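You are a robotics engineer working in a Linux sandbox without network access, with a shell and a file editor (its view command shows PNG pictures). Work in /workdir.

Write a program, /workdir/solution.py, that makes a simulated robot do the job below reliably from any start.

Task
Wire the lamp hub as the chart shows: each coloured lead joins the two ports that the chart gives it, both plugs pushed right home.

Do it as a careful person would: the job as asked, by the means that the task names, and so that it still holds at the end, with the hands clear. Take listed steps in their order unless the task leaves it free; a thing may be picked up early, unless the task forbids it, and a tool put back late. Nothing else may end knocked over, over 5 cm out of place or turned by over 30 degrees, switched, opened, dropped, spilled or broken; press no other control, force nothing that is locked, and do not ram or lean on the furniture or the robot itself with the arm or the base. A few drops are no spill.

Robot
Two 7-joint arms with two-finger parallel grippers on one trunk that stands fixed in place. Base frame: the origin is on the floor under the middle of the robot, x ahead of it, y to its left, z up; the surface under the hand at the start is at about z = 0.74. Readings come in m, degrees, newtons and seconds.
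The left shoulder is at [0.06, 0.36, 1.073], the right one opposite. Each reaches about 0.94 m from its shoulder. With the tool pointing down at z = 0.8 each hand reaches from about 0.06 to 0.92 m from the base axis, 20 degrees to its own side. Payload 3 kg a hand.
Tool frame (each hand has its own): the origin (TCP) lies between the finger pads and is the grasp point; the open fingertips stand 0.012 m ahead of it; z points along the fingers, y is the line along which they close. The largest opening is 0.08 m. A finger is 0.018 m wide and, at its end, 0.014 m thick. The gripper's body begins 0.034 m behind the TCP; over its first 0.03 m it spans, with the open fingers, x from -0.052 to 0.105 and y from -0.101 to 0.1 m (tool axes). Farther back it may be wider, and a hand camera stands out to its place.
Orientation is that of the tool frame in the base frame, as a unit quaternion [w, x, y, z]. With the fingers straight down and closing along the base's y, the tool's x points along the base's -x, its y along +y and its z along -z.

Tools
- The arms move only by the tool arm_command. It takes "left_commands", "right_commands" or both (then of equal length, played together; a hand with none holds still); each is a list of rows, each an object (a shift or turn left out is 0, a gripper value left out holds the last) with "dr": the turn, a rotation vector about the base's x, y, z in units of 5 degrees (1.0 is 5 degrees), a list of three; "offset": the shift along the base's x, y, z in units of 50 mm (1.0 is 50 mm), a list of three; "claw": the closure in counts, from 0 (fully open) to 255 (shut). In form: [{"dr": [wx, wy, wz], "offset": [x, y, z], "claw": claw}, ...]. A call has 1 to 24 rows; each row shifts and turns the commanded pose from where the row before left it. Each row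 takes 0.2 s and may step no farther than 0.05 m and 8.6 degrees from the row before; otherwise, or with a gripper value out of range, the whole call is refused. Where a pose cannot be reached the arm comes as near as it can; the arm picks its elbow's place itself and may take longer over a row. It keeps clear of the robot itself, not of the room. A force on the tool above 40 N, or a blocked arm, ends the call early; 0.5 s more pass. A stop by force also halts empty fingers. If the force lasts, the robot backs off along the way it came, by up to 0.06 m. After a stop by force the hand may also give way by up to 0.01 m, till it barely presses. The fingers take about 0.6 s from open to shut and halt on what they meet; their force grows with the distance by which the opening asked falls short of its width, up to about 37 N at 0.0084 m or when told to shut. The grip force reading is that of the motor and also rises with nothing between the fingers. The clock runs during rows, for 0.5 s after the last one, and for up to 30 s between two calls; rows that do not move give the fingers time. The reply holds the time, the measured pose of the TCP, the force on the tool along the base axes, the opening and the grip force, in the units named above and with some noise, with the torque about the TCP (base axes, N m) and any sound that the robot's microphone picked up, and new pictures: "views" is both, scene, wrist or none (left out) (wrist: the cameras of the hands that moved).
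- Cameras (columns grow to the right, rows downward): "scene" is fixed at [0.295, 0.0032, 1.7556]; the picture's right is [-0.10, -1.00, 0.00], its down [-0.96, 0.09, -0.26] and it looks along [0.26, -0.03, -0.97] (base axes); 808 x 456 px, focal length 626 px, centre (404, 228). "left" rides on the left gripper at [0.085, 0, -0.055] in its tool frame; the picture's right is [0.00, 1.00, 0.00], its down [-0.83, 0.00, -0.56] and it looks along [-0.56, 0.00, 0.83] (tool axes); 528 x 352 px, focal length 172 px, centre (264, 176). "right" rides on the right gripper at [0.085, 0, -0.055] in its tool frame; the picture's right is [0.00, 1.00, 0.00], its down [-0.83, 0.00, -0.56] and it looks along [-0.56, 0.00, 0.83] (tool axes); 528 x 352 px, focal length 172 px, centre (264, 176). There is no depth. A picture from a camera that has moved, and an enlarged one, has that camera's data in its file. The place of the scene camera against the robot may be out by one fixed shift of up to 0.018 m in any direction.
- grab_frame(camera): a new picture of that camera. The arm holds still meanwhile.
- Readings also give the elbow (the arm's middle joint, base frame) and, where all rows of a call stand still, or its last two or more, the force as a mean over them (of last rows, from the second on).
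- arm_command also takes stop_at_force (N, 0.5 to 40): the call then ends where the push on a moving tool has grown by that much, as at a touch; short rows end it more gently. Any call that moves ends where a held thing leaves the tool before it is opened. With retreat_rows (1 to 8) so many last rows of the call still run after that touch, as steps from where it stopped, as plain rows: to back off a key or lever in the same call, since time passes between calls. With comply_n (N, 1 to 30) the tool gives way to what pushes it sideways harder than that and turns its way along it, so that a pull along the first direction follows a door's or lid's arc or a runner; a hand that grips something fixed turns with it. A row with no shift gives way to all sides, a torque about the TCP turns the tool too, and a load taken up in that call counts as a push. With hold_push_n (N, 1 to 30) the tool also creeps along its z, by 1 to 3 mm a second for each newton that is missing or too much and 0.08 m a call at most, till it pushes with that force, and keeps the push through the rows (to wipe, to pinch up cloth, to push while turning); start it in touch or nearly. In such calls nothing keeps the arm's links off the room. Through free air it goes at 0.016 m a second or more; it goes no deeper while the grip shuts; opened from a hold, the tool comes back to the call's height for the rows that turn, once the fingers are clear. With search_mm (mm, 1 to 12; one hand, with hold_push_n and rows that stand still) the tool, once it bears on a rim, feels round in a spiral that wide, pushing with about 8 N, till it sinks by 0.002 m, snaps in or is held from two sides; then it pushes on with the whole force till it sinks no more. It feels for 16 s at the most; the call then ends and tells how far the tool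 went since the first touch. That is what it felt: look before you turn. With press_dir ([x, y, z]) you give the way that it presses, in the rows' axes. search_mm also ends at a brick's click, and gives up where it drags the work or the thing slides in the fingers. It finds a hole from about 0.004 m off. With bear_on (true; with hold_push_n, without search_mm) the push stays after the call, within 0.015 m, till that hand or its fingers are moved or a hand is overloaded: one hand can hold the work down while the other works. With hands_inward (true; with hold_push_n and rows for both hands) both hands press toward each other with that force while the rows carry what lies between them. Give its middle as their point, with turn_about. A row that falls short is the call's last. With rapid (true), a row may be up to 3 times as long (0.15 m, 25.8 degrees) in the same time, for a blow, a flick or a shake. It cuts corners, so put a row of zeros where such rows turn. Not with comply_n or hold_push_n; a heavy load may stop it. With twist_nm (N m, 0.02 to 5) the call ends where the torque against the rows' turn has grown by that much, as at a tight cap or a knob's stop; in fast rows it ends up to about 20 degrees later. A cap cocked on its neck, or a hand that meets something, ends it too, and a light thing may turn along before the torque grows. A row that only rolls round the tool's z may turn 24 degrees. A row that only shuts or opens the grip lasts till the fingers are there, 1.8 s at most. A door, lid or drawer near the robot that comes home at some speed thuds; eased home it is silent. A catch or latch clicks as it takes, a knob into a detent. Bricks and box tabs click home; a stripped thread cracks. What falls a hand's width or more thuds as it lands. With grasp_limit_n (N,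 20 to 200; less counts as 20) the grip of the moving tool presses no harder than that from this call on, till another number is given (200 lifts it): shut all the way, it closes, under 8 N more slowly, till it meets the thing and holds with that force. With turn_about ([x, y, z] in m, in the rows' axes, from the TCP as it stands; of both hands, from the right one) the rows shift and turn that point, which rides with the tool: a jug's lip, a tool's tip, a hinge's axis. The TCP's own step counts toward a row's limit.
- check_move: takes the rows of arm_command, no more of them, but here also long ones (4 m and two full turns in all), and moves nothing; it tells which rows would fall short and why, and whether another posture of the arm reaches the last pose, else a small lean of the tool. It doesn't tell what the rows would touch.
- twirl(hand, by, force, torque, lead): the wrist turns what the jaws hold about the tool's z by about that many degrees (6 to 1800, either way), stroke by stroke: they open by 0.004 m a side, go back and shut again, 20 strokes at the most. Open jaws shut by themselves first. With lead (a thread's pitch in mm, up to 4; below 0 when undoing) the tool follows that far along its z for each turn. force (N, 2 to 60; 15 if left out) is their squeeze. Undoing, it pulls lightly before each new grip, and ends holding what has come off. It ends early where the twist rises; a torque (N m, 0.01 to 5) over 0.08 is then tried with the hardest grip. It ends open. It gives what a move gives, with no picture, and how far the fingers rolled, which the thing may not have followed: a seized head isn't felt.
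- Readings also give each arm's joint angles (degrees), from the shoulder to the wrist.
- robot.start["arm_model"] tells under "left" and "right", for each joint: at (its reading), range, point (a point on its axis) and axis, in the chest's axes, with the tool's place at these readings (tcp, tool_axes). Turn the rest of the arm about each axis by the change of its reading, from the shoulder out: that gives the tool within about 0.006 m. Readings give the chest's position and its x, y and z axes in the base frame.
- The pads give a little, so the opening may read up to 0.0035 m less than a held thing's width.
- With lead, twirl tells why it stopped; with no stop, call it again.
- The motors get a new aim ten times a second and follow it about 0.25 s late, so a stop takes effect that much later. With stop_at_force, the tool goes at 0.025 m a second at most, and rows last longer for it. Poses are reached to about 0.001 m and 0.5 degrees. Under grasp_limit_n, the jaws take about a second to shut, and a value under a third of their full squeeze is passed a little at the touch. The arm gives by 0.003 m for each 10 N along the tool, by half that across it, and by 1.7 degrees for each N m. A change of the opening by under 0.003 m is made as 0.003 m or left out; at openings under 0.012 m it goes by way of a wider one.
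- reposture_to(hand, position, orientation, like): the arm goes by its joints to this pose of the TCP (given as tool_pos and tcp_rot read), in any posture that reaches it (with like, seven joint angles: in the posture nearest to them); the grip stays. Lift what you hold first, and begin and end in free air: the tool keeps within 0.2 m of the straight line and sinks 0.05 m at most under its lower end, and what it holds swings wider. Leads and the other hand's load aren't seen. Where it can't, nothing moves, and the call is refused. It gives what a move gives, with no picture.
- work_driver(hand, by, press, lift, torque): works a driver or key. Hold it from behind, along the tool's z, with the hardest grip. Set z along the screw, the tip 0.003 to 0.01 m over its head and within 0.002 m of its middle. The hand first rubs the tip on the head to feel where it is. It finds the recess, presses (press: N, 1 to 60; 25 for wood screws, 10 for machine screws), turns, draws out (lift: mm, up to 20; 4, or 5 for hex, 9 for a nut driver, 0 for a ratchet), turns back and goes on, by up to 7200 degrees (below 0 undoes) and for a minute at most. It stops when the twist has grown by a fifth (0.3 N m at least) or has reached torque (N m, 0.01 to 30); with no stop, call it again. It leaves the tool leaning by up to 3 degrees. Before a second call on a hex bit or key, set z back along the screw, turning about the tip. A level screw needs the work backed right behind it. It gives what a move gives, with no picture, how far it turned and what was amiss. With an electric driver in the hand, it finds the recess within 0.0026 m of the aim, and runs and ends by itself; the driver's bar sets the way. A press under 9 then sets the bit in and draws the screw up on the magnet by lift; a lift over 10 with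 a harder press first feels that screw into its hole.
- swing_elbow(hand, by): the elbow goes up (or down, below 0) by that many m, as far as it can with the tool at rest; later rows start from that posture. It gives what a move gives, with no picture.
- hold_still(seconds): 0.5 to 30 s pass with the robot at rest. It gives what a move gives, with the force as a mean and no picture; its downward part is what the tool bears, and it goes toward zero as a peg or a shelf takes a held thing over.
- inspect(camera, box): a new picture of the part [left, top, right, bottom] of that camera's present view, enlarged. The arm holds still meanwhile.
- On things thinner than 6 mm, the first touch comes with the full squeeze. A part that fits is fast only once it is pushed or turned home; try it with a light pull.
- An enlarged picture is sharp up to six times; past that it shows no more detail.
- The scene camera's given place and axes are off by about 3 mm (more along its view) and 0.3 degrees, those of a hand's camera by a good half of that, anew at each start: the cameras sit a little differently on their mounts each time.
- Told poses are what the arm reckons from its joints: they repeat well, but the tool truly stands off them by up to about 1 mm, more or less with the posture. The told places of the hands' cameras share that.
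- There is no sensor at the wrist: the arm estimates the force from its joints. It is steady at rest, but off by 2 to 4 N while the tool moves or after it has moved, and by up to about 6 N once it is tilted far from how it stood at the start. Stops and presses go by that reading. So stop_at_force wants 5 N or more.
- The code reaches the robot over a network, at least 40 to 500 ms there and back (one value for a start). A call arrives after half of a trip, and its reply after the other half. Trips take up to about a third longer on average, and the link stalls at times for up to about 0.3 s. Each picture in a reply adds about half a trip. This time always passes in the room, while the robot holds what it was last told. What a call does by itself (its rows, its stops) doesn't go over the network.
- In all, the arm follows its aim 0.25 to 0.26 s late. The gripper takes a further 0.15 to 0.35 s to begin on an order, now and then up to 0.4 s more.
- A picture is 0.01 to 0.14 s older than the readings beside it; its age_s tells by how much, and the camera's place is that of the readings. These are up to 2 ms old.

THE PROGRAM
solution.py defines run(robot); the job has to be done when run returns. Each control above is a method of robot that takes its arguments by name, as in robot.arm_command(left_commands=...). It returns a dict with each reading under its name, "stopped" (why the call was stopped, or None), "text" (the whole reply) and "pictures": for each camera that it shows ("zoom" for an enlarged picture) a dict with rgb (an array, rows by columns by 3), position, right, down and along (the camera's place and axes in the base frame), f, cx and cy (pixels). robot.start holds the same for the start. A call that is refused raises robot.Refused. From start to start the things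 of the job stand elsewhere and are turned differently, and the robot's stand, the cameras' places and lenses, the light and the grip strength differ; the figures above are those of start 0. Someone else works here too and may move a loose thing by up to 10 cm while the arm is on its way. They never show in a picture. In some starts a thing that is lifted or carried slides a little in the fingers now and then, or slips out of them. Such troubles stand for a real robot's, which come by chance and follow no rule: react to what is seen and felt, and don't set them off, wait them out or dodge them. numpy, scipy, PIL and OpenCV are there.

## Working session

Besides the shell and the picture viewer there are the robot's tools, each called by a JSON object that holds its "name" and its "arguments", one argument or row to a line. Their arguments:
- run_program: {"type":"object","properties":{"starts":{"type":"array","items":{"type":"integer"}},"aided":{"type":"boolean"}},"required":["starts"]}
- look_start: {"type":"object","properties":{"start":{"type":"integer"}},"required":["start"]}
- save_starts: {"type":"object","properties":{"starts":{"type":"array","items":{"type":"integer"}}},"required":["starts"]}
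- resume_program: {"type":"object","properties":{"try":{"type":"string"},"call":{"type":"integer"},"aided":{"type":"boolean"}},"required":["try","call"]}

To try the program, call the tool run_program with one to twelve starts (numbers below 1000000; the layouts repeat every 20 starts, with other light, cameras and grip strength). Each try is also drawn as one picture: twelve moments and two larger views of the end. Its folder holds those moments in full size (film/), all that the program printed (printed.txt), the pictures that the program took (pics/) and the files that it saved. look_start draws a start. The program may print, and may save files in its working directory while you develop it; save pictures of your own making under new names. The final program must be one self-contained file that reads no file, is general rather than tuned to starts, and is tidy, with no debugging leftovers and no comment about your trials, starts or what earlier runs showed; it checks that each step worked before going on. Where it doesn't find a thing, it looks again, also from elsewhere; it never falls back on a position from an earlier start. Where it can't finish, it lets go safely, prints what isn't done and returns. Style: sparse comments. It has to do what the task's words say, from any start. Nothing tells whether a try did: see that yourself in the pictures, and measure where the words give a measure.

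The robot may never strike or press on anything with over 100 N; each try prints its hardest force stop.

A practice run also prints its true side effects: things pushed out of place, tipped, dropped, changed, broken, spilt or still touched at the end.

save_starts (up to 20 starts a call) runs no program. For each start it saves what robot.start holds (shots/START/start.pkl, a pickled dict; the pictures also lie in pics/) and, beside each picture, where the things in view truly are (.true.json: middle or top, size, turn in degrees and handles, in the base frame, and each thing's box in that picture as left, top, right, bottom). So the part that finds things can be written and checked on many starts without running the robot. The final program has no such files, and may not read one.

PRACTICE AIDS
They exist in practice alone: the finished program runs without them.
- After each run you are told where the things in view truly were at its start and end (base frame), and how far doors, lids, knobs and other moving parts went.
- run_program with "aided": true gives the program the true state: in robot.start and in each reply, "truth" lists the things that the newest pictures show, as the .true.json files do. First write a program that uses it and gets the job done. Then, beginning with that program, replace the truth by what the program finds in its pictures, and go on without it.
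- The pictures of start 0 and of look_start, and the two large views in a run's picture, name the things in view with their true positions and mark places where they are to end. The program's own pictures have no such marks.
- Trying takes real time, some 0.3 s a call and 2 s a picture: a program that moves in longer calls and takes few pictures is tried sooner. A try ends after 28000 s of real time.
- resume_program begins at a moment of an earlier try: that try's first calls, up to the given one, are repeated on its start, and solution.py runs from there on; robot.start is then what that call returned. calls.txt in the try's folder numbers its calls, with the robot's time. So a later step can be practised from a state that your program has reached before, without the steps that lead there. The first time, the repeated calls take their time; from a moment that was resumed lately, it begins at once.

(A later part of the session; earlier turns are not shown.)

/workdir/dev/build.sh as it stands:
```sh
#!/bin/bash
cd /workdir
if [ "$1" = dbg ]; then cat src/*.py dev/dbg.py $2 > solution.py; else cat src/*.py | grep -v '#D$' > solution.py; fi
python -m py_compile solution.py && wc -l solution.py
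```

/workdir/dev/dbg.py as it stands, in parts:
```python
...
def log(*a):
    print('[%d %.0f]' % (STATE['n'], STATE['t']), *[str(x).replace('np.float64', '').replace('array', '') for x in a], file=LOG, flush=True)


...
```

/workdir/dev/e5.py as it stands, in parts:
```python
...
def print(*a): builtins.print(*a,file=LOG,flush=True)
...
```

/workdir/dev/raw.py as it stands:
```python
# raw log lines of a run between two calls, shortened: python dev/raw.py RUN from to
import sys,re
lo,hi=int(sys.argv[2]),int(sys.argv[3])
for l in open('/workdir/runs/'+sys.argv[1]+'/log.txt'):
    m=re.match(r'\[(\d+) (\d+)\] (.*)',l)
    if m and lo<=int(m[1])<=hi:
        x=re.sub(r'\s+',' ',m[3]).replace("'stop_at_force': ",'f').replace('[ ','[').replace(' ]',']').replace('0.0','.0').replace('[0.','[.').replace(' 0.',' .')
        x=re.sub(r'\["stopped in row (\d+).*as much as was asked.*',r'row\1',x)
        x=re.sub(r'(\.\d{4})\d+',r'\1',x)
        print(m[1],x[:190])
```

{"name": "run_program", "arguments": {
  "starts": [180,183,185,186,187,188,190,191,192,193,195,199]
}}

```text
start 180: the program ran to its end; ended at 1707 s after 1030 calls; force stops 0; side effects: none; picture: runs/018_start180/film.png
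truly, at the start (base frame, m): yellow lead middle [0.444, -0.178, 0.752]; yellow jack plug middle [0.57, -0.152, 0.755], turned -89.0 degrees; yellow jack plug middle [0.571, -0.2, 0.755], turned -89.0 degrees; blue lead middle [0.438, 0.262, 0.752]; blue jack plug middle [0.563, 0.288, 0.755], turned -89.0 degrees; blue jack plug middle [0.564, 0.24, 0.755], turned -89.0 degrees; purple lead middle [0.448, -0.398, 0.752]; purple jack plug middle [0.574, -0.372, 0.755], turned -89.0 degrees; purple jack plug middle [0.574, -0.42, 0.755], turned -89.0 degrees; green lead middle [0.441, 0.042, 0.752]; green jack plug middle [0.567, 0.068, 0.755], turned -89.0 degrees; green jack plug middle [0.568, 0.02, 0.755], turned -89.0 degrees; orange lead middle [0.439, 0.152, 0.752]; orange jack plug middle [0.565, 0.178, 0.755], turned -89.0 degrees; orange jack plug middle [0.566, 0.13, 0.755], turned -89.0 degrees; white lead middle [0.446, -0.288, 0.752]
truly, at the end (base frame, m): yellow lead middle [0.509, 0.133, 0.778]; yellow jack plug middle [0.619, 0.194, 0.786], turned 91.0 degrees; yellow jack plug middle [0.621, 0.085, 0.786], turned -90.0 degrees; blue lead middle [0.546, -0.09, 0.78]; blue jack plug middle [0.621, 0.044, 0.786], turned -89.0 degrees; blue jack plug middle [0.625, -0.225, 0.786], turned 90.0 degrees; purple lead middle [0.532, 0.116, 0.787]; purple jack plug middle [0.623, 0.005, 0.786], turned 90.0 degrees; purple jack plug middle [0.619, 0.234, 0.786], turned -93.0 degrees; green lead middle [0.528, -0.148, 0.778]; green jack plug middle [0.626, -0.265, 0.786], turned -90.0 degrees; green jack plug middle [0.623, -0.036, 0.786], turned -88.0 degrees; orange lead middle [0.534, 0.062, 0.781]; orange jack plug middle [0.623, -0.075, 0.786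], turned -90.0 degrees; orange jack plug middle [0.619, 0.154, 0.786], turned 91.0 degrees; white lead middle [0.516, -0.246, 0.766]
All leads are wired as the chart shows.

start 183: the program ran to its end; ended at 2036 s after 1022 calls; force stops 0; side effects: none; picture: runs/018_start183/film.png
truly, at the start (base frame, m): yellow lead middle [0.391, -0.192, 0.752]; yellow jack plug middle [0.517, -0.167, 0.755], turned -89.0 degrees; yellow jack plug middle [0.517, -0.215, 0.755], turned -90.0 degrees; blue lead middle [0.387, 0.248, 0.752]; blue jack plug middle [0.513, 0.273, 0.755], turned -89.0 degrees; blue jack plug middle [0.514, 0.225, 0.755], turned -90.0 degrees; purple lead middle [0.393, -0.412, 0.752]; purple jack plug middle [0.519, -0.387, 0.755], turned -89.0 degrees; purple jack plug middle [0.519, -0.435, 0.755], turned -90.0 degrees; green lead middle [0.389, 0.028, 0.752]; green jack plug middle [0.515, 0.053, 0.755], turned -89.0 degrees; green jack plug middle [0.516, 0.005, 0.755], turned -90.0 degrees; orange lead middle [0.388, 0.138, 0.752]; orange jack plug middle [0.514, 0.163, 0.755], turned -89.0 degrees; orange jack plug middle [0.515, 0.115, 0.755], turned -90.0 degrees; white lead middle [0.392, -0.302, 0.752]
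truly, at the end (base frame, m): yellow lead middle [0.459, 0.123, 0.775]; yellow jack plug middle [0.571, 0.179, 0.786], turned 91.0 degrees; yellow jack plug middle [0.571, 0.069, 0.786], turned -90.0 degrees; blue lead middle [0.495, -0.105, 0.779]; blue jack plug middle [0.571, 0.029, 0.786], turned -89.0 degrees; blue jack plug middle [0.572, -0.241, 0.786], turned 89.0 degrees; purple lead middle [0.508, 0.131, 0.782]; purple jack plug middle [0.571, -0.011, 0.786], turned 90.0 degrees; purple jack plug middle [0.571, 0.219, 0.786], turned 90.0 degrees; green lead middle [0.475, -0.163, 0.778]; green jack plug middle [0.573, -0.281, 0.786], turned -90.0 degrees; green jack plug middle [0.572, -0.052, 0.786], turned -89.0 degrees; orange lead middle [0.463, 0.029, 0.775]; orange jack plug middle [0.573, -0.091, 0.786], turned -90.0 degrees; orange jack plug middle [0.572, 0.139, 0.786], turned 91.0 degrees; white lead middle [0.465, -0.26, 0.767]
All leads are wired as the chart shows.

start 185: the program ran to its end; ended at 1766 s after 1099 calls; force stops 0; side effects: none; picture: runs/018_start185/film.png
truly, at the start (base frame, m): yellow lead middle [0.39, -0.147, 0.752]; yellow jack plug middle [0.516, -0.124, 0.755], turned -90.0 degrees; yellow jack plug middle [0.516, -0.172, 0.755], turned -91.0 degrees; blue lead middle [0.394, 0.293, 0.752]; blue jack plug middle [0.52, 0.316, 0.755], turned -90.0 degrees; blue jack plug middle [0.52, 0.268, 0.755], turned -91.0 degrees; purple lead middle [0.388, -0.367, 0.752]; purple jack plug middle [0.514, -0.344, 0.755], turned -90.0 degrees; purple jack plug middle [0.514, -0.392, 0.755], turned -91.0 degrees; green lead middle [0.392, 0.073, 0.752]; green jack plug middle [0.518, 0.096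, 0.755], turned -90.0 degrees; green jack plug middle [0.518, 0.048, 0.755], turned -91.0 degrees; orange lead middle [0.393, 0.183, 0.752]; orange jack plug middle [0.519, 0.206, 0.755], turned -90.0 degrees; orange jack plug middle [0.519, 0.158, 0.755], turned -91.0 degrees; white lead middle [0.389, -0.257, 0.752]
truly, at the end (base frame, m): yellow lead middle [0.46, 0.163, 0.778]; yellow jack plug middle [0.572, 0.221, 0.786], turned 90.0 degrees; yellow jack plug middle [0.572, 0.112, 0.786], turned -91.0 degrees; blue lead middle [0.493, -0.06, 0.779]; blue jack plug middle [0.572, 0.071, 0.786], turned -90.0 degrees; blue jack plug middle [0.569, -0.198, 0.786], turned 89.0 degrees; purple lead middle [0.48, 0.14, 0.788]; purple jack plug middle [0.573, 0.262, 0.786], turned 90.0 degrees; green lead middle [0.472, -0.118, 0.778]; green jack plug middle [0.569, -0.238, 0.786], turned -91.0 degrees; green jack plug middle [0.571, -0.009, 0.786], turned -90.0 degrees; orange lead middle [0.473, 0.082, 0.78]; orange jack plug middle [0.57, -0.048, 0.786], turned -91.0 degrees; orange jack plug middle [0.572, 0.181, 0.786], turned 90.0 degrees; white lead middle [0.461, -0.216, 0.767]; white jack plug middle [0.57, -0.089, 0.786], turned -90.0 degrees
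All leads are wired as the chart shows.

start 186: the program ran to its end; ended at 1695 s after 1078 calls; force stops 0; side effects: none; picture: runs/018_start186/film.png
truly, at the start (base frame, m): yellow lead middle [0.494, -0.03, 0.752]; yellow jack plug middle [0.619, -0.004, 0.755], turned -89.0 degrees; yellow jack plug middle [0.62, -0.052, 0.755], turned -89.0 degrees; blue lead middle [0.488, 0.41, 0.752]; blue jack plug middle [0.613, 0.436, 0.755], turned -89.0 degrees; blue jack plug middle [0.614, 0.388, 0.755], turned -89.0 degrees; purple lead middle [0.497, -0.25, 0.752]; purple jack plug middle [0.622, -0.224, 0.755], turned -89.0 degrees; purple jack plug middle [0.623, -0.272, 0.755], turned -89.0 degrees; green lead middle [0.491, 0.19, 0.752]; green jack plug middle [0.616, 0.216, 0.755], turned -89.0 degrees; green jack plug middle [0.617, 0.168, 0.755], turned -89.0 degrees; orange lead middle [0.489, 0.3, 0.752]; orange jack plug middle [0.615, 0.326, 0.755], turned -89.0 degrees; orange jack plug middle [0.616, 0.278, 0.755], turned -89.0 degrees; white lead middle [0.495, -0.14, 0.752]
truly, at the end (base frame, m): yellow lead middle [0.558, 0.282, 0.777]; yellow jack plug middle [0.668, 0.344, 0.786], turned 91.0 degrees; yellow jack plug middle [0.671, 0.234, 0.786], turned -89.0 degrees; blue lead middle [0.601, 0.057, 0.784]; blue jack plug middle [0.672, 0.193, 0.786], turned -88.0 degrees; blue jack plug middle [0.677, -0.076, 0.786], turned 90.0 degrees; purple lead middle [0.586, 0.269, 0.791]; purple jack plug middle [0.672, 0.154, 0.786], turned 90.0 degrees; purple jack plug middle [0.668, 0.383, 0.786], turned 91.0 degrees; green lead middle [0.59, -0.005, 0.771]; green jack plug middle [0.673, 0.113, 0.786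], turned -88.0 degrees; green jack plug middle [0.677, -0.116, 0.786], turned -89.0 degrees; orange lead middle [0.589, 0.211, 0.779]; orange jack plug middle [0.674, 0.074, 0.786], turned -90.0 degrees; orange jack plug middle [0.669, 0.304, 0.786], turned 91.0 degrees; white lead middle [0.569, -0.098, 0.766]
All leads are wired as the chart shows.

start 187: the program ran to its end; ended at 1707 s after 1085 calls; force stops 1, the hardest at 40 N; side effects: none; picture: runs/018_start187/film.png
truly, at the start (base frame, m): yellow lead middle [0.498, -0.126, 0.752]; yellow jack plug middle [0.624, -0.102, 0.755], turned -90.0 degrees; yellow jack plug middle [0.625, -0.149, 0.755], turned -90.0 degrees; blue lead middle [0.496, 0.314, 0.752]; blue jack plug middle [0.622, 0.339, 0.755], turned -90.0 degrees; blue jack plug middle [0.623, 0.291, 0.755], turned -90.0 degrees; purple lead middle [0.499, -0.346, 0.752]; purple jack plug middle [0.625, -0.321, 0.755], turned -90.0 degrees; purple jack plug middle [0.626, -0.369, 0.755], turned -90.0 degrees; green lead middle [0.498, 0.094, 0.752]; green jack plug middle [0.623, 0.119, 0.755], turned -90.0 degrees; green jack plug middle [0.624, 0.071, 0.755], turned -90.0 degrees; orange lead middle [0.497, 0.204, 0.752]; orange jack plug middle [0.623, 0.228, 0.755], turned -90.0 degrees; orange jack plug middle [0.623, 0.181, 0.755], turned -90.0 degrees; white lead middle [0.499, -0.236, 0.752]
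truly, at the end (base frame, m): yellow lead middle [0.566, 0.192, 0.771]; yellow jack plug middle [0.678, 0.244, 0.786], turned 91.0 degrees; yellow jack plug middle [0.679, 0.135, 0.786], turned -90.0 degrees; blue lead middle [0.609, -0.044, 0.784]; blue jack plug middle [0.677, 0.094, 0.786], turned -89.0 degrees; blue jack plug middle [0.68, -0.175, 0.786], turned 90.0 degrees; purple lead middle [0.596, 0.176, 0.78]; purple jack plug middle [0.678, 0.055, 0.786], turned 89.0 degrees; purple jack plug middle [0.677, 0.284, 0.786], turned 91.0 degrees; green lead middle [0.581, -0.097, 0.778]; green jack plug middle [0.679, -0.215, 0.786], turned -91.0 degrees; green jack plug middle [0.678, 0.014, 0.786], turned -89.0 degrees; orange lead middle [0.576, 0.1, 0.779]; orange jack plug middle [0.678, -0.025, 0.786], turned -90.0 degrees; orange jack plug middle [0.678, 0.204, 0.786], turned 90.0 degrees; white lead middle [0.57, -0.195, 0.766]
All leads are wired as the chart shows.

start 188: the program ran to its end; ended at 1949 s after 1046 calls; force stops 0; side effects: none; picture: runs/018_start188/film.png
truly, at the start (base frame, m): yellow lead middle [0.487, -0.097, 0.752]; yellow jack plug middle [0.614, -0.073, 0.755], turned -90.0 degrees; yellow jack plug middle [0.613, -0.121, 0.755], turned -90.0 degrees; blue lead middle [0.488, 0.343, 0.752]; blue jack plug middle [0.614, 0.367, 0.755], turned -90.0 degrees; blue jack plug middle [0.614, 0.319, 0.755], turned -90.0 degrees; purple lead middle [0.487, -0.317, 0.752]; purple jack plug middle [0.613, -0.293, 0.755], turned -90.0 degrees; purple jack plug middle [0.613, -0.341, 0.755], turned -90.0 degrees; green lead middle [0.488, 0.123, 0.752]; green jack plug middle [0.614, 0.147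, 0.755], turned -90.0 degrees; green jack plug middle [0.614, 0.099, 0.755], turned -90.0 degrees; orange lead middle [0.488, 0.233, 0.752]; orange jack plug middle [0.614, 0.257, 0.755], turned -90.0 degrees; orange jack plug middle [0.614, 0.209, 0.755], turned -90.0 degrees; white lead middle [0.487, -0.207, 0.752]
truly, at the end (base frame, m): yellow lead middle [0.557, 0.219, 0.773]; yellow jack plug middle [0.669, 0.273, 0.786], turned 91.0 degrees; yellow jack plug middle [0.669, 0.163, 0.786], turned -91.0 degrees; blue lead middle [0.589, -0.006, 0.783]; blue jack plug middle [0.669, 0.123, 0.786], turned -90.0 degrees; blue jack plug middle [0.669, -0.147, 0.786], turned 89.0 degrees; purple lead middle [0.585, 0.191, 0.783]; purple jack plug middle [0.67, 0.083, 0.786], turned 90.0 degrees; purple jack plug middle [0.669, 0.313, 0.786], turned -91.0 degrees; green lead middle [0.572, -0.069, 0.778]; green jack plug middle [0.668, -0.187, 0.786], turned -91.0 degrees; green jack plug middle [0.669, 0.043, 0.786], turned -89.0 degrees; orange lead middle [0.606, 0.118, 0.784]; orange jack plug middle [0.669, 0.003, 0.786], turned -91.0 degrees; orange jack plug middle [0.669, 0.233, 0.786], turned 89.0 degrees; white lead middle [0.561, -0.165, 0.766]
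All leads are wired as the chart shows.

start 190: the program ran to its end; ended at 1706 s after 1057 calls; force stops 0; side effects: none; picture: runs/018_start190/film.png
truly, at the start (base frame, m): yellow lead middle [0.396, -0.177, 0.752]; yellow jack plug middle [0.523, -0.153, 0.755], turned -90.0 degrees; yellow jack plug middle [0.523, -0.201, 0.755], turned -90.0 degrees; blue lead middle [0.397, 0.263, 0.752]; blue jack plug middle [0.523, 0.287, 0.755], turned -90.0 degrees; blue jack plug middle [0.523, 0.239, 0.755], turned -90.0 degrees; purple lead middle [0.396, -0.397, 0.752]; purple jack plug middle [0.522, -0.373, 0.755], turned -90.0 degrees; purple jack plug middle [0.522, -0.421, 0.755], turned -90.0 degrees; green lead middle [0.397, 0.043, 0.752]; green jack plug middle [0.523, 0.067, 0.755], turned -90.0 degrees; green jack plug middle [0.523, 0.019, 0.755], turned -90.0 degrees; orange lead middle [0.397, 0.153, 0.752]; orange jack plug middle [0.523, 0.177, 0.755], turned -90.0 degrees; orange jack plug middle [0.523, 0.129, 0.755], turned -90.0 degrees; white lead middle [0.397, -0.287, 0.752]
truly, at the end (base frame, m): yellow lead middle [0.465, 0.132, 0.777]; yellow jack plug middle [0.577, 0.193, 0.786], turned 90.0 degrees; yellow jack plug middle [0.576, 0.083, 0.786], turned -91.0 degrees; blue lead middle [0.499, -0.09, 0.779]; blue jack plug middle [0.576, 0.043, 0.786], turned -89.0 degrees; blue jack plug middle [0.576, -0.227, 0.786], turned 89.0 degrees; purple lead middle [0.485, 0.111, 0.788]; purple jack plug middle [0.576, 0.003, 0.786], turned 90.0 degrees; purple jack plug middle [0.577, 0.233, 0.786], turned 90.0 degrees; green lead middle [0.478, -0.148, 0.778]; green jack plug middle [0.576, -0.267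, 0.786], turned -91.0 degrees; green jack plug middle [0.576, -0.037, 0.786], turned -89.0 degrees; orange lead middle [0.479, 0.052, 0.78]; orange jack plug middle [0.576, -0.077, 0.786], turned -91.0 degrees; orange jack plug middle [0.577, 0.153, 0.786], turned 90.0 degrees; white lead middle [0.47, -0.248, 0.764]
All leads are wired as the chart shows.

start 191: the program ran to its end; ended at 2282 s after 1273 calls; force stops 2, the hardest at 40 N; side effects: none; picture: runs/018_start191/film.png
truly, at the start (base frame, m): yellow lead middle [0.54, -0.062, 0.752]; yellow jack plug middle [0.666, -0.038, 0.755], turned -90.0 degrees; yellow jack plug middle [0.666, -0.086, 0.755], turned -90.0 degrees; blue lead middle [0.539, 0.378, 0.752]; blue jack plug middle [0.665, 0.402, 0.755], turned -90.0 degrees; blue jack plug middle [0.665, 0.354, 0.755], turned -90.0 degrees; purple lead middle [0.541, -0.282, 0.752]; purple jack plug middle [0.667, -0.258, 0.755], turned -90.0 degrees; purple jack plug middle [0.667, -0.306, 0.755], turned -90.0 degrees; green lead middle [0.54, 0.158, 0.752]; green jack plug middle [0.665, 0.182, 0.755], turned -90.0 degrees; green jack plug middle [0.666, 0.134, 0.755], turned -90.0 degrees; orange lead middle [0.539, 0.268, 0.752]; orange jack plug middle [0.665, 0.292, 0.755], turned -90.0 degrees; orange jack plug middle [0.665, 0.244, 0.755], turned -90.0 degrees; white lead middle [0.541, -0.172, 0.752]
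truly, at the end (base frame, m): yellow lead middle [0.637, 0.272, 0.779]; yellow jack plug middle [0.722, 0.309, 0.786], turned -88.0 degrees; yellow jack plug middle [0.722, 0.199, 0.786], turned -90.0 degrees; blue lead middle [0.656, 0.016, 0.787]; blue jack plug middle [0.722, 0.159, 0.786], turned -89.0 degrees; blue jack plug middle [0.723, -0.111, 0.786], turned 89.0 degrees; purple lead middle [0.622, 0.233, 0.782]; purple jack plug middle [0.723, 0.349, 0.786], turned 91.0 degrees; purple jack plug middle [0.723, 0.119, 0.786], turned 90.0 degrees; green lead middle [0.624, -0.034, 0.78]; green jack plug middle [0.723, -0.151, 0.786], turned -91.0 degrees; green jack plug middle [0.722, 0.079, 0.786], turned -89.0 degrees; orange lead middle [0.67, 0.199, 0.784]; orange jack plug middle [0.723, 0.04, 0.786], turned -91.0 degrees; orange jack plug middle [0.722, 0.269, 0.786], turned -89.0 degrees; white lead middle [0.614, -0.129, 0.767]
All leads are wired as the chart shows.

start 192: the program ran to its end; ended at 1827 s after 1100 calls; force stops 0; side effects: none; picture: runs/018_start192/film.png
truly, at the start (base frame, m): yellow lead middle [0.544, -0.147, 0.752]; yellow jack plug middle [0.67, -0.12, 0.755], turned -89.0 degrees; yellow jack plug middle [0.671, -0.168, 0.755], turned -89.0 degrees; blue lead middle [0.534, 0.293, 0.752]; blue jack plug middle [0.66, 0.32, 0.755], turned -89.0 degrees; blue jack plug middle [0.661, 0.272, 0.755], turned -89.0 degrees; purple lead middle [0.549, -0.367, 0.752]; purple jack plug middle [0.674, -0.34, 0.755], turned -89.0 degrees; purple jack plug middle [0.675, -0.388, 0.755], turned -89.0 degrees; green lead middle [0.539, 0.073, 0.752]; green jack plug middle [0.665, 0.1, 0.755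], turned -89.0 degrees; green jack plug middle [0.666, 0.052, 0.755], turned -89.0 degrees; orange lead middle [0.537, 0.183, 0.752]; orange jack plug middle [0.662, 0.21, 0.755], turned -89.0 degrees; orange jack plug middle [0.663, 0.162, 0.755], turned -89.0 degrees; white lead middle [0.547, -0.257, 0.752]
truly, at the end (base frame, m): yellow lead middle [0.61, 0.178, 0.781]; yellow jack plug middle [0.717, 0.227, 0.786], turned -90.0 degrees; yellow jack plug middle [0.72, 0.117, 0.786], turned -89.0 degrees; blue lead middle [0.652, -0.062, 0.784]; blue jack plug middle [0.72, 0.076, 0.786], turned -88.0 degrees; blue jack plug middle [0.726, -0.193, 0.786], turned 91.0 degrees; purple lead middle [0.63, 0.154, 0.785]; purple jack plug middle [0.72, 0.037, 0.786], turned 90.0 degrees; green lead middle [0.624, -0.116, 0.779]; green jack plug middle [0.727, -0.233, 0.786], turned -90.0 degrees; green jack plug middle [0.722, -0.004, 0.786], turned -88.0 degrees; orange lead middle [0.608, 0.069, 0.769]; orange jack plug middle [0.722, -0.043, 0.786], turned 91.0 degrees; orange jack plug middle [0.719, 0.186, 0.786], turned 91.0 degrees; white lead middle [0.617, -0.216, 0.766]; white jack plug middle [0.723, -0.084, 0.786], turned -89.0 degrees
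All leads are wired as the chart shows.

start 193: the program ran to its end; ended at 2106 s after 1030 calls; force stops 1, the hardest at 61 N; side effects: none; picture: runs/018_start193/film.png
truly, at the start (base frame, m): yellow lead middle [0.438, -0.096, 0.752]; yellow jack plug middle [0.564, -0.074, 0.755], turned -91.0 degrees; yellow jack plug middle [0.563, -0.122, 0.755], turned -91.0 degrees; blue lead middle [0.443, 0.344, 0.752]; blue jack plug middle [0.57, 0.366, 0.755], turned -91.0 degrees; blue jack plug middle [0.569, 0.318, 0.755], turned -91.0 degrees; purple lead middle [0.435, -0.316, 0.752]; purple jack plug middle [0.561, -0.294, 0.755], turned -91.0 degrees; purple jack plug middle [0.561, -0.342, 0.755], turned -91.0 degrees; green lead middle [0.441, 0.124, 0.752]; green jack plug middle [0.567, 0.146, 0.755], turned -91.0 degrees; green jack plug middle [0.566, 0.098, 0.755], turned -91.0 degrees; orange lead middle [0.442, 0.234, 0.752]; orange jack plug middle [0.568, 0.256, 0.755], turned -91.0 degrees; orange jack plug middle [0.568, 0.208, 0.755], turned -91.0 degrees; white lead middle [0.436, -0.206, 0.752]
truly, at the end (base frame, m): yellow lead middle [0.507, 0.214, 0.778]; yellow jack plug middle [0.624, 0.271, 0.786], turned 89.0 degrees; yellow jack plug middle [0.624, 0.161, 0.786], turned -89.0 degrees; blue lead middle [0.55, -0.015, 0.783]; blue jack plug middle [0.623, 0.121, 0.786], turned -90.0 degrees; blue jack plug middle [0.619, -0.148, 0.786], turned 89.0 degrees; purple lead middle [0.543, 0.205, 0.782]; purple jack plug middle [0.622, 0.082, 0.786], turned 88.0 degrees; purple jack plug middle [0.627, 0.311, 0.786], turned -91.0 degrees; green lead middle [0.52, -0.068, 0.778]; green jack plug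 middle [0.618, -0.188, 0.786], turned -92.0 degrees; green jack plug middle [0.621, 0.041, 0.786], turned -90.0 degrees; orange lead middle [0.518, 0.127, 0.78]; orange jack plug middle [0.62, 0.002, 0.786], turned -91.0 degrees; orange jack plug middle [0.624, 0.231, 0.786], turned 89.0 degrees; white lead middle [0.51, -0.167, 0.765]
All leads are wired as the chart shows.

start 195: the program ran to its end; ended at 1863 s after 1054 calls; force stops 1, the hardest at 40 N; side effects: none; picture: runs/018_start195/film.png
truly, at the start (base frame, m): yellow lead middle [0.443, -0.012, 0.752]; yellow jack plug middle [0.569, 0.011, 0.755], turned -90.0 degrees; yellow jack plug middle [0.569, -0.037, 0.755], turned -90.0 degrees; blue lead middle [0.446, 0.428, 0.752]; blue jack plug middle [0.572, 0.451, 0.755], turned -90.0 degrees; blue jack plug middle [0.572, 0.403, 0.755], turned -90.0 degrees; purple lead middle [0.441, -0.232, 0.752]; purple jack plug middle [0.567, -0.209, 0.755], turned -90.0 degrees; purple jack plug middle [0.567, -0.257, 0.755], turned -90.0 degrees; green lead middle [0.445, 0.208, 0.752]; green jack plug middle [0.571, 0.231, 0.755], turned -90.0 degrees; green jack plug middle [0.57, 0.183, 0.755], turned -90.0 degrees; orange lead middle [0.445, 0.318, 0.752]; orange jack plug middle [0.572, 0.341, 0.755], turned -90.0 degrees; orange jack plug middle [0.571, 0.293, 0.755], turned -90.0 degrees; white lead middle [0.442, -0.122, 0.752]
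truly, at the end (base frame, m): yellow lead middle [0.511, 0.303, 0.774]; yellow jack plug middle [0.626, 0.358, 0.786], turned 90.0 degrees; yellow jack plug middle [0.625, 0.248, 0.786], turned -91.0 degrees; blue lead middle [0.554, 0.071, 0.783]; blue jack plug middle [0.624, 0.207, 0.786], turned -90.0 degrees; blue jack plug middle [0.623, -0.062, 0.786], turned 89.0 degrees; purple lead middle [0.533, 0.278, 0.791]; purple jack plug middle [0.624, 0.168, 0.786], turned 90.0 degrees; purple jack plug middle [0.626, 0.398, 0.786], turned 90.0 degrees; green lead middle [0.524, 0.017, 0.779]; green jack plug middle [0.623, -0.102, 0.786], turned -91.0 degrees; green jack plug middle [0.624, 0.127, 0.786], turned -90.0 degrees; orange lead middle [0.526, 0.218, 0.781]; orange jack plug middle [0.623, 0.088, 0.786], turned -91.0 degrees; orange jack plug middle [0.625, 0.318, 0.786], turned 90.0 degrees; white lead middle [0.515, -0.078, 0.767]
All leads are wired as the chart shows.

start 199: the program ran to its end; ended at 1817 s after 1107 calls; force stops 1, the hardest at 40 N; side effects: none; picture: runs/018_start199/film.png
truly, at the start (base frame, m): yellow lead middle [0.398, -0.109, 0.752]; yellow jack plug middle [0.524, -0.085, 0.755], turned -90.0 degrees; yellow jack plug middle [0.524, -0.133, 0.755], turned -90.0 degrees; blue lead middle [0.397, 0.33, 0.752]; blue jack plug middle [0.524, 0.355, 0.755], turned -90.0 degrees; blue jack plug middle [0.524, 0.307, 0.755], turned -90.0 degrees; purple lead middle [0.399, -0.329, 0.752]; purple jack plug middle [0.525, -0.305, 0.755], turned -90.0 degrees; purple jack plug middle [0.525, -0.353, 0.755], turned -90.0 degrees; green lead middle [0.398, 0.11, 0.752]; green jack plug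 middle [0.524, 0.135, 0.755], turned -90.0 degrees; green jack plug middle [0.524, 0.087, 0.755], turned -90.0 degrees; orange lead middle [0.398, 0.221, 0.752]; orange jack plug middle [0.524, 0.245, 0.755], turned -90.0 degrees; orange jack plug middle [0.524, 0.197, 0.755], turned -90.0 degrees; white lead middle [0.399, -0.22, 0.752]
truly, at the end (base frame, m): yellow lead middle [0.47, 0.192, 0.771]; yellow jack plug middle [0.578, 0.261, 0.786], turned -90.0 degrees; yellow jack plug middle [0.578, 0.151, 0.786], turned -90.0 degrees; blue lead middle [0.506, -0.027, 0.786]; blue jack plug middle [0.578, 0.111, 0.786], turned -89.0 degrees; blue jack plug middle [0.578, -0.159, 0.786], turned 90.0 degrees; purple lead middle [0.489, 0.181, 0.79]; purple jack plug middle [0.578, 0.071, 0.786], turned 90.0 degrees; purple jack plug middle [0.577, 0.301, 0.786], turned 90.0 degrees; green lead middle [0.481, -0.08, 0.778]; green jack plug middle [0.578, -0.199, 0.786], turned -91.0 degrees; green jack plug middle [0.579, 0.031, 0.786], turned -89.0 degrees; orange lead middle [0.484, 0.12, 0.783]; orange jack plug middle [0.578, -0.009, 0.786], turned -91.0 degrees; orange jack plug middle [0.578, 0.221, 0.786], turned 90.0 degrees; white lead middle [0.47, -0.178, 0.766]
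All leads are wired as the chart shows.
```

```bash
cd /workdir; dev/build.sh; cp -r src old/src_run018; for d in runs/018_*; do echo "== $d"; grep -E "SETBACK|NOTE|TROUBLE|CRASH|TIME|thud|pop" $d/log.txt | grep -v "slipped out\|NOTE hop" | cut -c1-120; grep "hub at" $d/log.txt | tail -1; done; grep -B6 -A5 "61 N" runs/018_start193/log.txt | cut -c1-250
```

```text
1433 solution.py
== runs/018_start180
[72 106] NOTE off board 0.42333311197476464 0.11769608231108646
[207 343] NOTE drop right [ 0.5453 -0.3715  0.8504]
[208 344]    > right  at [ 0.5453 -0.3713  0.8504] F [ 2.3 -1.2  0.1] w 0.0204  ['heard: thud']
[999 1670] hub at [-0.2997 -6.6997 -0.05  ] score 0.96
== runs/018_start183
[512 997] NOTE drop left [0.4561 0.046  0.851 ]
[513 999]    > left  at [0.456  0.0461 0.8509] F [ 2.6 -0.4 -0.2] w 0.0204  ['heard: thud']
[922 1864] NOTE drop left [0.4815 0.1846 0.8507]
[991 1989] hub at [-0.9987 -8.6956 -0.25  ] score 0.96
== runs/018_start185
[73 102] NOTE drop left [ 0.4789 -0.1726  0.8509]
[349 538] NOTE drop right [ 0.5051 -0.3029  0.8363]
[571 874] NOTE drop left [0.4561 0.2265 0.7725]
[598 918] SETBACK the right hand was stopped: stopped in row 2 (right hand): the force on the tool changed by as much as
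[1068 1732] hub at [ 0.0003 -6.3     0.05  ] score 0.94
== runs/018_start186
[337 502] NOTE drop right [ 0.5891 -0.0374  0.8507]
[362 537] NOTE drop right [ 0.6036 -0.0393  0.8246]
[392 582] NOTE drop right [ 0.6046 -0.035   0.8136]
[1047 1657] hub at [ 0.9956 -7.9956  0.2   ] score 0.93
== runs/018_start187
[72 98] NOTE off board 0.42179416600292224 0.14241457761959406
[210 332] NOTE drop right [ 0.5944 -0.3178  0.8508]
[211 334]    > right  at [ 0.5948 -0.3182  0.8506] F [-0.9  1.1  0.8] w 0.0204  ['heard: thud']
[269 421] NOTE drop right [ 0.5248 -0.3164  0.8003]
[1054 1670] hub at [-0.3044 -6.9995 -0.1   ] score 0.96
== runs/018_start188
[74 126] NOTE drop left [ 0.5895 -0.1211  0.8248]
[75 128]    > left  at [ 0.5893 -0.1211  0.8244] F [ 0.   2.3 -0.7] w 0.0204  ['heard: thud']
[312 566] NOTE drop right [ 0.6037 -0.0789  0.834 ]
[625 1143] NOTE clings 0.0019
[868 1626] NOTE drop right [ 0.4893 -0.0877  0.8059]
[1015 1903] hub at [ 0.0003 -7.7    -0.05  ] score 0.96
== runs/018_start190
[776 1238] NOTE drop right [ 0.4961 -0.3488  0.8242]
[955 1547] NOTE drop left [ 0.3966 -0.0849  0.8252]
[1026 1667] hub at [ 0.2997 -6.3003 -0.05  ] score 0.95
== runs/018_start191
[143 263] SETBACK the yellow plug did not stay in its port
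[170 311] NOTE clings 0.0029
[174 320] NOTE clings 0.0032
[202 373] NOTE drop left [0.5324 0.2862 0.8547]
[379 685] NOTE drop right [ 0.6808 -0.0414  0.8245]
[796 1414] NOTE drop left [0.6383 0.2641 0.8538]
[933 1669] NOTE clings 0.0042
[1242 2241] hub at [ 0.6989 -9.6038 -0.1   ] score 0.94
== runs/018_start192
[154 257] NOTE drop left [0.6722 0.228  0.8216]
[616 1000] NOTE drop left [0.6089 0.0913 0.8509]
[643 1052] NOTE drop right [ 0.6812 -0.0425  0.8192]
[1069 1791] hub at [-0.3044 -6.9992 -0.15  ] score 0.93
== runs/018_start193
[72 128] NOTE off board 0.4267711435803955 0.07740390807529113
[105 213] NOTE drop left [0.5357 0.0894 0.8505]
[310 614] NOTE drop left [ 0.5481 -0.1824  0.7982]
[999 2058] hub at [ 0.0036 -8.3    -0.15  ] score 0.95
== runs/018_start195
[75 118] NOTE off board 0.43315402149847093 0.11711782193739882
[157 272] NOTE drop left [0.5375 0.0387 0.8504]
[158 274]    > left  at [0.5376 0.0386 0.8504] F [ 1.5 -0.1 -1.8] w 0.0206  ['heard: thud']
[447 762] NOTE drop right [0.56   0.1258 0.8349]
[448 764]    > right  at [0.5605 0.1249 0.8348] F [-0.9  1.2  0. ] w 0.0205  ['heard: thud']
[1023 1824] hub at [ 0.7    -7.0003  0.05  ] score 0.95
== runs/018_start199
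[124 194] NOTE drop left [0.4947 0.1422 0.8514]
[641 1020] NOTE clings 0.0018
[1076 1778] hub at [ 0.2997 -6.3003 -0.05  ] score 0.94
[871 1797] grasp Grasp(position=([ 0.4822, -0.2655,  0.7635]), yaw=(-1.8409156135445244), pitch=(0.0), opening=(0.014000000000000002), kind='cord', cost=(36.799387057122814)) cost 36.8 cord 12 d 0.069
[872 1800]    > right  at [ 0.4826 -0.2645  0.8432] F [ 2.3 -1.8  0.5] w 0.0  
[873 1802]    > right {'stop_at_force': 10} at [ 0.4828 -0.2647  0.8121] F [ 1.7 -0.9  1.1] w 0.0  
[874 1805]    > right {'stop_at_force': 9} at [ 0.4824 -0.2638  0.7762] F [ 2.6 -1.1  3.6] w 0.0  
[875 1806]    > right  at [ 0.4824 -0.2639  0.7762] F [ 2.9 -1.5  3.4] w 0.014  
[876 1808]    > right {'stop_at_force': 10} at [ 0.4825 -0.264   0.7624] F [ 2.2 -0.2  3. ] w 0.014  
[877 1810]    > right  at [ 0.4822 -0.2641  0.7628] F [ 2.6 -2.1  0.8] w 0.0022 STOP ['stopped in row 1 (right hand): the force on the tool passed its limit at 61 N (the readings are from after the stop); the commanded pose is now the measured one']
[877 1810] gripped 0.0022 Load(colour='purple', middle=([-0.0776, -0.0101,  0.0083]), axis=([-0.9849, -0.173 ,  0.0023]), kind='cord') z -0.0007
[877 1810] drag [-59.3832 -20.8056  -0.    ]
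[878 1814]    > right {'stop_at_force': 8} at [ 0.4236 -0.285   0.7698] F [ 1.1 -0.6 -0.5] w 0.0022  
[879 1815]    > right  at [ 0.4234 -0.2847  0.7698] F [2.1 0.4 1.5] w 0.0203  
[880 1819]    > right {'stop_at_force': 7} at [ 0.4232 -0.2849  0.8321] F [ 2.2 -1.5  0.4] w 0.0203  
```

```bash
cd /workdir; grep -h -o "passed its limit at [0-9]* N" runs/01[2568]*/log.txt | sort | uniq -c; grep -H -B2 -E "passed its limit at (4[1-9]|[5-9][0-9]|1[0-9][0-9]) N" runs/01[2568]*/log.txt | cut -c6-170 | head -40; python - <<'EOF'
import re,glob,numpy as np
rows=[]
for f in glob.glob('runs/01[568]*/log.txt'):
    L=open(f).read().split('\n')
    for i,l in enumerate(L):
        m=re.search(r"gripped (\S+) .*kind='(\w+)'\) z (\S+)",l)
        if not m: continue
        j=max(k for k in range(i) if ' grasp Grasp' in L[k])
        gz=float(re.search(r'position=\(\[.*,\s*(\S+?)\s*\]\), yaw',L[j])[1])
        hov=[float(re.search(r'at \[\s*\S+\s+\S+\s+(\S+?)\s*\]',x)[1]) for x in L[j:i] if "'stop_at_force': 10" in x]
        rows.append((m[2]=='cord',hov[0]-gz-0.05,float(m[3]),float(m[1])))
r=np.array(rows,float); print(len(r))
for c in (0,1):
    q=r[r[:,0]==c]; print(c,len(q),'hover err',np.percentile(q[:,1],[0,5,50,95,100]).round(4),'final',np.percentile(q[:,2],[0,5,25,50,75,95,100]).round(4),'corr',np.corrcoef(q[:,1],q[:,2])[0,1].round(2),'slope',np.polyfit(q[:,1],q[:,2],1))
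EOF
```

```text
     23 passed its limit at 40 N
      2 passed its limit at 41 N
      1 passed its limit at 44 N
      1 passed its limit at 46 N
      1 passed its limit at 61 N
012_start123/log.txt-[979 1680]    > left  at [ 0.5577 -0.0233  0.8582] F [  6.1  -6.  -31.6] w 0.0279  
012_start123/log.txt-[979 1680] NOTE hooked [  6.1  -6.  -31.6]
012_start123/log.txt:[980 1682]    > left  at [ 0.5627 -0.0268  0.861 ] F [ 3.  -3.  -5.7] w 0.0282 STOP ['stopped in row 1 (left hand): the force on the tool passed

012_start126/log.txt-[682 1109] NOTE hooked [11.  -0.2 -5.5]
012_start126/log.txt-[683 1110]    > right  at [0.5471 0.0155 0.8588] F [ 0.8  1.3 -1.7] w 0.0199  
012_start126/log.txt:[684 1111]    > right  at [ 0.5403 -0.0166  0.8988] F [-0.9 -1.9  0.2] w 0.0 STOP ['stopped in row 4 (right hand): the force on the tool passed 
012_start126/log.txt:[684 1111] SETBACK the right hand was stopped: stopped in row 4 (right hand): the force on the tool passed its limit at 41 N (the readings are f

016_start169/log.txt-[704 1356]    > left  at [0.601  0.2249 0.864 ] F [ 2.7 -1.4  1.5] w 0.014  
016_start169/log.txt-[705 1356]    > left  at [0.6013 0.2255 0.8355] F [ 1.7 -2.2  1.2] w 0.014  
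016_start169/log.txt:[706 1360]    > left {'stop_at_force': 7} at [0.6017 0.2251 0.829 ] F [ 2.1 -1.3  2. ] w 0.014 STOP ['stopped in row 12 (left hand): the force o

018_start193/log.txt-[875 1806]    > right  at [ 0.4824 -0.2639  0.7762] F [ 2.9 -1.5  3.4] w 0.014  
018_start193/log.txt-[876 1808]    > right {'stop_at_force': 10} at [ 0.4825 -0.264   0.7624] F [ 2.2 -0.2  3. ] w 0.014  
018_start193/log.txt:[877 1810]    > right  at [ 0.4822 -0.2641  0.7628] F [ 2.6 -2.1  0.8] w 0.0022 STOP ['stopped in row 1 (right hand): the force on the tool pass
775
0 652 hover err [-0.0018 -0.0009  0.0001  0.0011  0.0022] final [-0.0014 -0.0006  0.0001  0.0004  0.0008  0.0015  0.003 ] corr 0.74 slope [7.56316174e-01 3.49374758e-04]
1 123 hover err [-0.0024 -0.001   0.0001  0.001   0.0016] final [-0.0015 -0.0008  0.      0.0003  0.0006  0.0012  0.0025] corr 0.77 slope [7.68816224e-01 2.75124610e-04]
```

```bash
cd /workdir; python dev/raw.py 018_start191 126 180 | cut -c1-240; python dev/raw.py 018_start185 590 600 | cut -c1-200
```

```text
126  > right {'hold_push_n': 25, 'press_dir': [0, 0, -1], 'bear_on': True} at [.7498 .0398 .8289] F [-6.7 -3.2 24.8] w .0146 
126 holding at -.0143 [.7498 .0398 .8289] [-6.7 -3.2 24.8]
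127  > left {f12} at [.6862 .3085 .8002] F [.7 -0.5 -0.4] w .0087 
128 in hand [.3627 -0.7 .478 . -1.5] share 1.11 w .0087
129  > left {f12} at [.6862 .3091 .8002] F [1.3 -0.7 -0.5] w .0087 
130  > left {f8} at [.6951 .3081 .7972] F [1.8 -1. .] w .0 STOP row6
130 entered gap 14.1 force [1.8 -1. .] 
131  > left {'hold_push_n': 10, 'search_mm': 4, 'press_dir': [.9999, .0018, -.0]} at [.7165 .3091 .7974] F [-8.8 3.3 -1.8] w .0 ['the left tool went since the first touch: [.0009, .0004, .0006]'
131 searched gap -7.3 force [-8.8 3.3 -1.8] 
131 push left 1 w .0
132  > left at [.7165 .3086 .7972] F [-8.2 3.7 -1.2] w .0 
133  > left at [.7164 .3094 .7984] F [-7.3 3.9 -0.2] w .0196 
134  > left {f7} at [.7172 .3072 .8073] F [-0.8 -0.6 -0.8] w .0202 STOP row1
135  > left {f7} at [.7184 .3076 .837] F [1. -0.1 -0.5] w .02 
136  > left at [.7188 .3072 .8365] F [.7 -0.2 -0.3] w .0 
137  > left {f7} at [.7185 .3071 .8502] F [.2 .5 -1.6] w .0 
138  > left at [.7184 .3071 .85] F [.5 .3 -1.4] w .0 
139  > left at [.7627 .3085 .8548] F [.4 .4 1.4] w .0 
140 seated left 1 yellow gap 3.49 aside -1.91 score .39 share .20 
141  > left at [.7633 .347 .8545] F [2.5 -0.5 .6] w .0 
142 seated left 1 yellow gap 17.23 aside .90 score .37 share .17 
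143  > right at [.7491 .0385 .8623] F [1.8 1. 1.2] w .014 
143 SETBACK the yellow plug did not stay in its port
144  > right at [.5474 .0017 1.0038] F [2.3 1.7 2.5] w .0 
145  > left at [.5487 .402 1.0046] F [1.2 .3 -1.1] w .0 
148  > right at [.5479 -0.1876 1.0048] F [.4 .5 1.8] w .0 
149 unwound right [32. -1. -13. 130. . 51. 19.] [32. -1. -13. 130. -0. 51. 20.] [-.0002 .0001 .0002]
150  > left at [.5491 .2134 1.0043] F [1.2 -0.2 -0.7] w .0 
151 unwound left [-1. -2. 18. 131. . 50. 16.] [-1. -2. 18. 132. 1. 50. 16.] [-.0001 -.0004 .0001]
153 hub at [1.3 -1.0005 -0.1] score .77
153 loose yellow [((0.95), 250, 36, 22), ((0.83), 250, 36, 19), ((0.77), 250, 35, 12), ((0.52), 233, 75, -152), ((0.47), 240, 61, -161), ((0.46), 135, 69, 168), ((0.45), 235, 87, -157), ((0.42),
153 MOVE yellow (250, 36, 22) left port 1 cost 2.6
154  > right at [.4199 -0.55 1.0041] F [2.4 .5 2.4] w .0 
155  > left at [.6798 .343 .8541] F [.5 .2 -0.3] w .0 
157  > left at [.6801 .2427 .8543] F [1.6 -0.3 -1.4] w .0 
159  > left at [.7355 .2934 .8549] F [1.9 -0.5 .2] w .0 
160 study yellow rough [.691 .303 .7598 22. .] fit [.6916 .3034 .7587 19.1916 -12.4472]
160 grasp Grasp(position=([.6194, .2614, .7893]), yaw=(48.4295), pitch=(.0), opening=(.0140), kind='cord', cost=(38.0)) cost 38.0 cord 16 d .036
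161  > left at [.6194 .2617 .8493] F [2.5 .6 -1.2] w .0 
162  > left {f10} at [.6197 .2615 .8401] F [1.8 -0.1 .] w .0 
163  > left {f9} at [.6193 .2614 .8031] F [1. .5 .] w .0 
164  > left at [.6193 .2613 .8032] F [1.1 .4 .] w .014 
165  > left {f10} at [.6192 .2615 .7894] F [2.1 -0.3 -0.1] w .014 
166  > left at [.6192 .2615 .7894] F [2. -0.3 -0.1] w .0029 
166 gripped .0029 Load(colour='yellow', middle=([-.0794, -.0263, .0309]), axis=([-0.8518, -0.4765, .2175]), kind='cord') z .0001
166 drag [-88.1911 14.3407 -0.]
166 NOTE hop
167  > left {f8} at [.5309 .2761 .7891] F [1.8 1. -0.2] w .0029 
168  > left at [.531 .276 .7894] F [1.7 1. -0.3] w .0199 
169  > left {f7} at [.5307 .2762 .8364] F [.9 . -1.1] w .0199 
170  > left at [.5317 .2761 .8364] F [.8 .1 -1.2] w .0029 
170 NOTE clings .0029
171  > left {f7} at [.5317 .2761 .8364] F [.8 . -1.1] w .0029 
172  > left at [.5317 .2761 .8363] F [.7 -0.1 -1.3] w .0596 
173  > left {f7} at [.5315 .2756 .935] F [1.4 -1.2 -0.2] w .0596 
174  > left at [.5314 .2757 .9344] F [1.2 -1. .2] w .0032 
174 NOTE clings .0032
175  > left {f7} at [.5315 .2757 .8367] F [.7 -0.7 -0.1] w .0031 
176  > left at [.5314 .2758 .8362] F [.1 -0.4 -0.7] w .0601 
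177  > left {f7} at [.5311 .2756 .9346] F [1.5 .6 -0.8] w .0601 
178  > left at [.5312 .2755 .9345] F [1.4 .6 -0.9] w .0 
179  > left at [.548 .3531 1.0048] F [1.7 -0.1 -0.9] w .0 
180  > right at [.5476 -.046 1.0043] F [. -0.8 1.7] w .0 
590  > right at [.4501 .1795 .8507] F [.5 -0.3 .] w .0 
592  > right at [.5051 .2296 .8497] F [-1.1 -1.5 .3] w .0 
593 study orange rough [.4627 .2283 .756 -3. .] fit [.4642 .229 .7553 -3.3083 -0.6446]
593 grasp Grasp(position=([.4678, .2287, .7662]), yaw=(176.6916), pitch=(15.0), opening=(.021), kind='barrel', cost=(25.0)) cost 25.0 cord 12 d .117
594  > right at [.4711 .2299 .8459] F [-0.1 -0.9 .7] w .0 
595  > right at [.4689 .2293 .845] F [-0.1 -0.8 1.] w .0 
596  > right {f10} at [.4688 .23 .8158] F [-0.5 -1.6 2.] w .0 
597 last look [1.6002 -1.8604 -.0048 -.0257 -.0009] share .93
598  > right {f9} at [.4697 .2266 .7827] F [-1.6 -2.2 2.8] w .0 STOP row2
598 SETBACK the right hand was stopped: stopped in row 2 (right hand): the force on the tool changed by as much as was asked; the commanded pose now lies on the row's line, as far along as the t
599  > right {f7} at [.469 .2261 .8325] F [-0.1 -0.9 -1.6] w .0 
600  > right at [.469 .2261 .8322] F [.1 -0.9 -1.6] w .0 
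```

```bash
cd /workdir; python dev/raw.py 018_start191 110 123 | cut -c1-240; grep -h -E "gripped .*'firm'" runs/01[2568]*/log.txt | awk '{print $4}' | sort | uniq -c; grep -h -E "in hand" runs/01[568]*/log.txt | awk '{print $NF}' | sort | uniq -c
```

```text
111  > left at [.7105 -.0035 .8552] F [.1 .3 .6] w .0 
112 study yellow rough [.663 -.0205 .7598 -36. .] fit [.6658 -.0231 .7569 -35.7441 -0.8431]
112 grasp Grasp(position=([.6642, -.0219, .7677]), yaw=(-20.7441), pitch=(.0), opening=(.0262), kind='firm', cost=(2.7892)) cost 2.8 cord 16 d .061
113  > left at [.6644 -.021 .85] F [.4 .5 -0.1] w .0 
114  > left {f10} at [.6645 -.0213 .819] F [.6 -0.1 .5] w .0 
115 last look [-0.7256 .4376 -.0309 -0.1723 -.0092] share .93
116  > left {f9} at [.663 -.0216 .7828] F [1.8 .3 -0.6] w .0 
117  > left at [.6631 -.0217 .7831] F [1.4 .7 -0.6] w .026 
118  > left {f10} at [.6632 -.0225 .7693] F [.8 .3 .4] w .026 
119  > left at [.6632 -.0223 .7696] F [1. .2 .] w .0087 
119 gripped .0087 Load(colour='yellow', middle=([-.0017, .0006, .0124]), axis=([-0.9667, -0.2559, .0082]), kind='firm') z .0019
120  > left {f8} at [.6357 -.0105 .8557] F [.7 -0.4 -0.9] w .0087 
121  > left {f8} at [.6366 .3084 .8553] F [1.5 -0.6 .2] w .0087 
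122  > left {f8} at [.677 .3082 .8248] F [.4 -0.5 .1] w .0087 
123  > right at [.7504 .0379 .8681] F [1. 2.7 .5] w .014 
      1 0.0087
      4 0.0091
     50 0.0092
     36 0.0093
     86 0.0094
    219 0.0095
    170 0.0096
    146 0.0097
     49 0.0098
     64 0.0099
     10 0.01
      2 0.0101
      1 0.0102
      2 0.0103
      1 0.0087
      3 0.0091
     34 0.0092
     24 0.0093
     62 0.0094
    120 0.0095
    116 0.0096
    101 0.0097
     23 0.0098
     13 0.0099
      6 0.01
      1 0.0101
```

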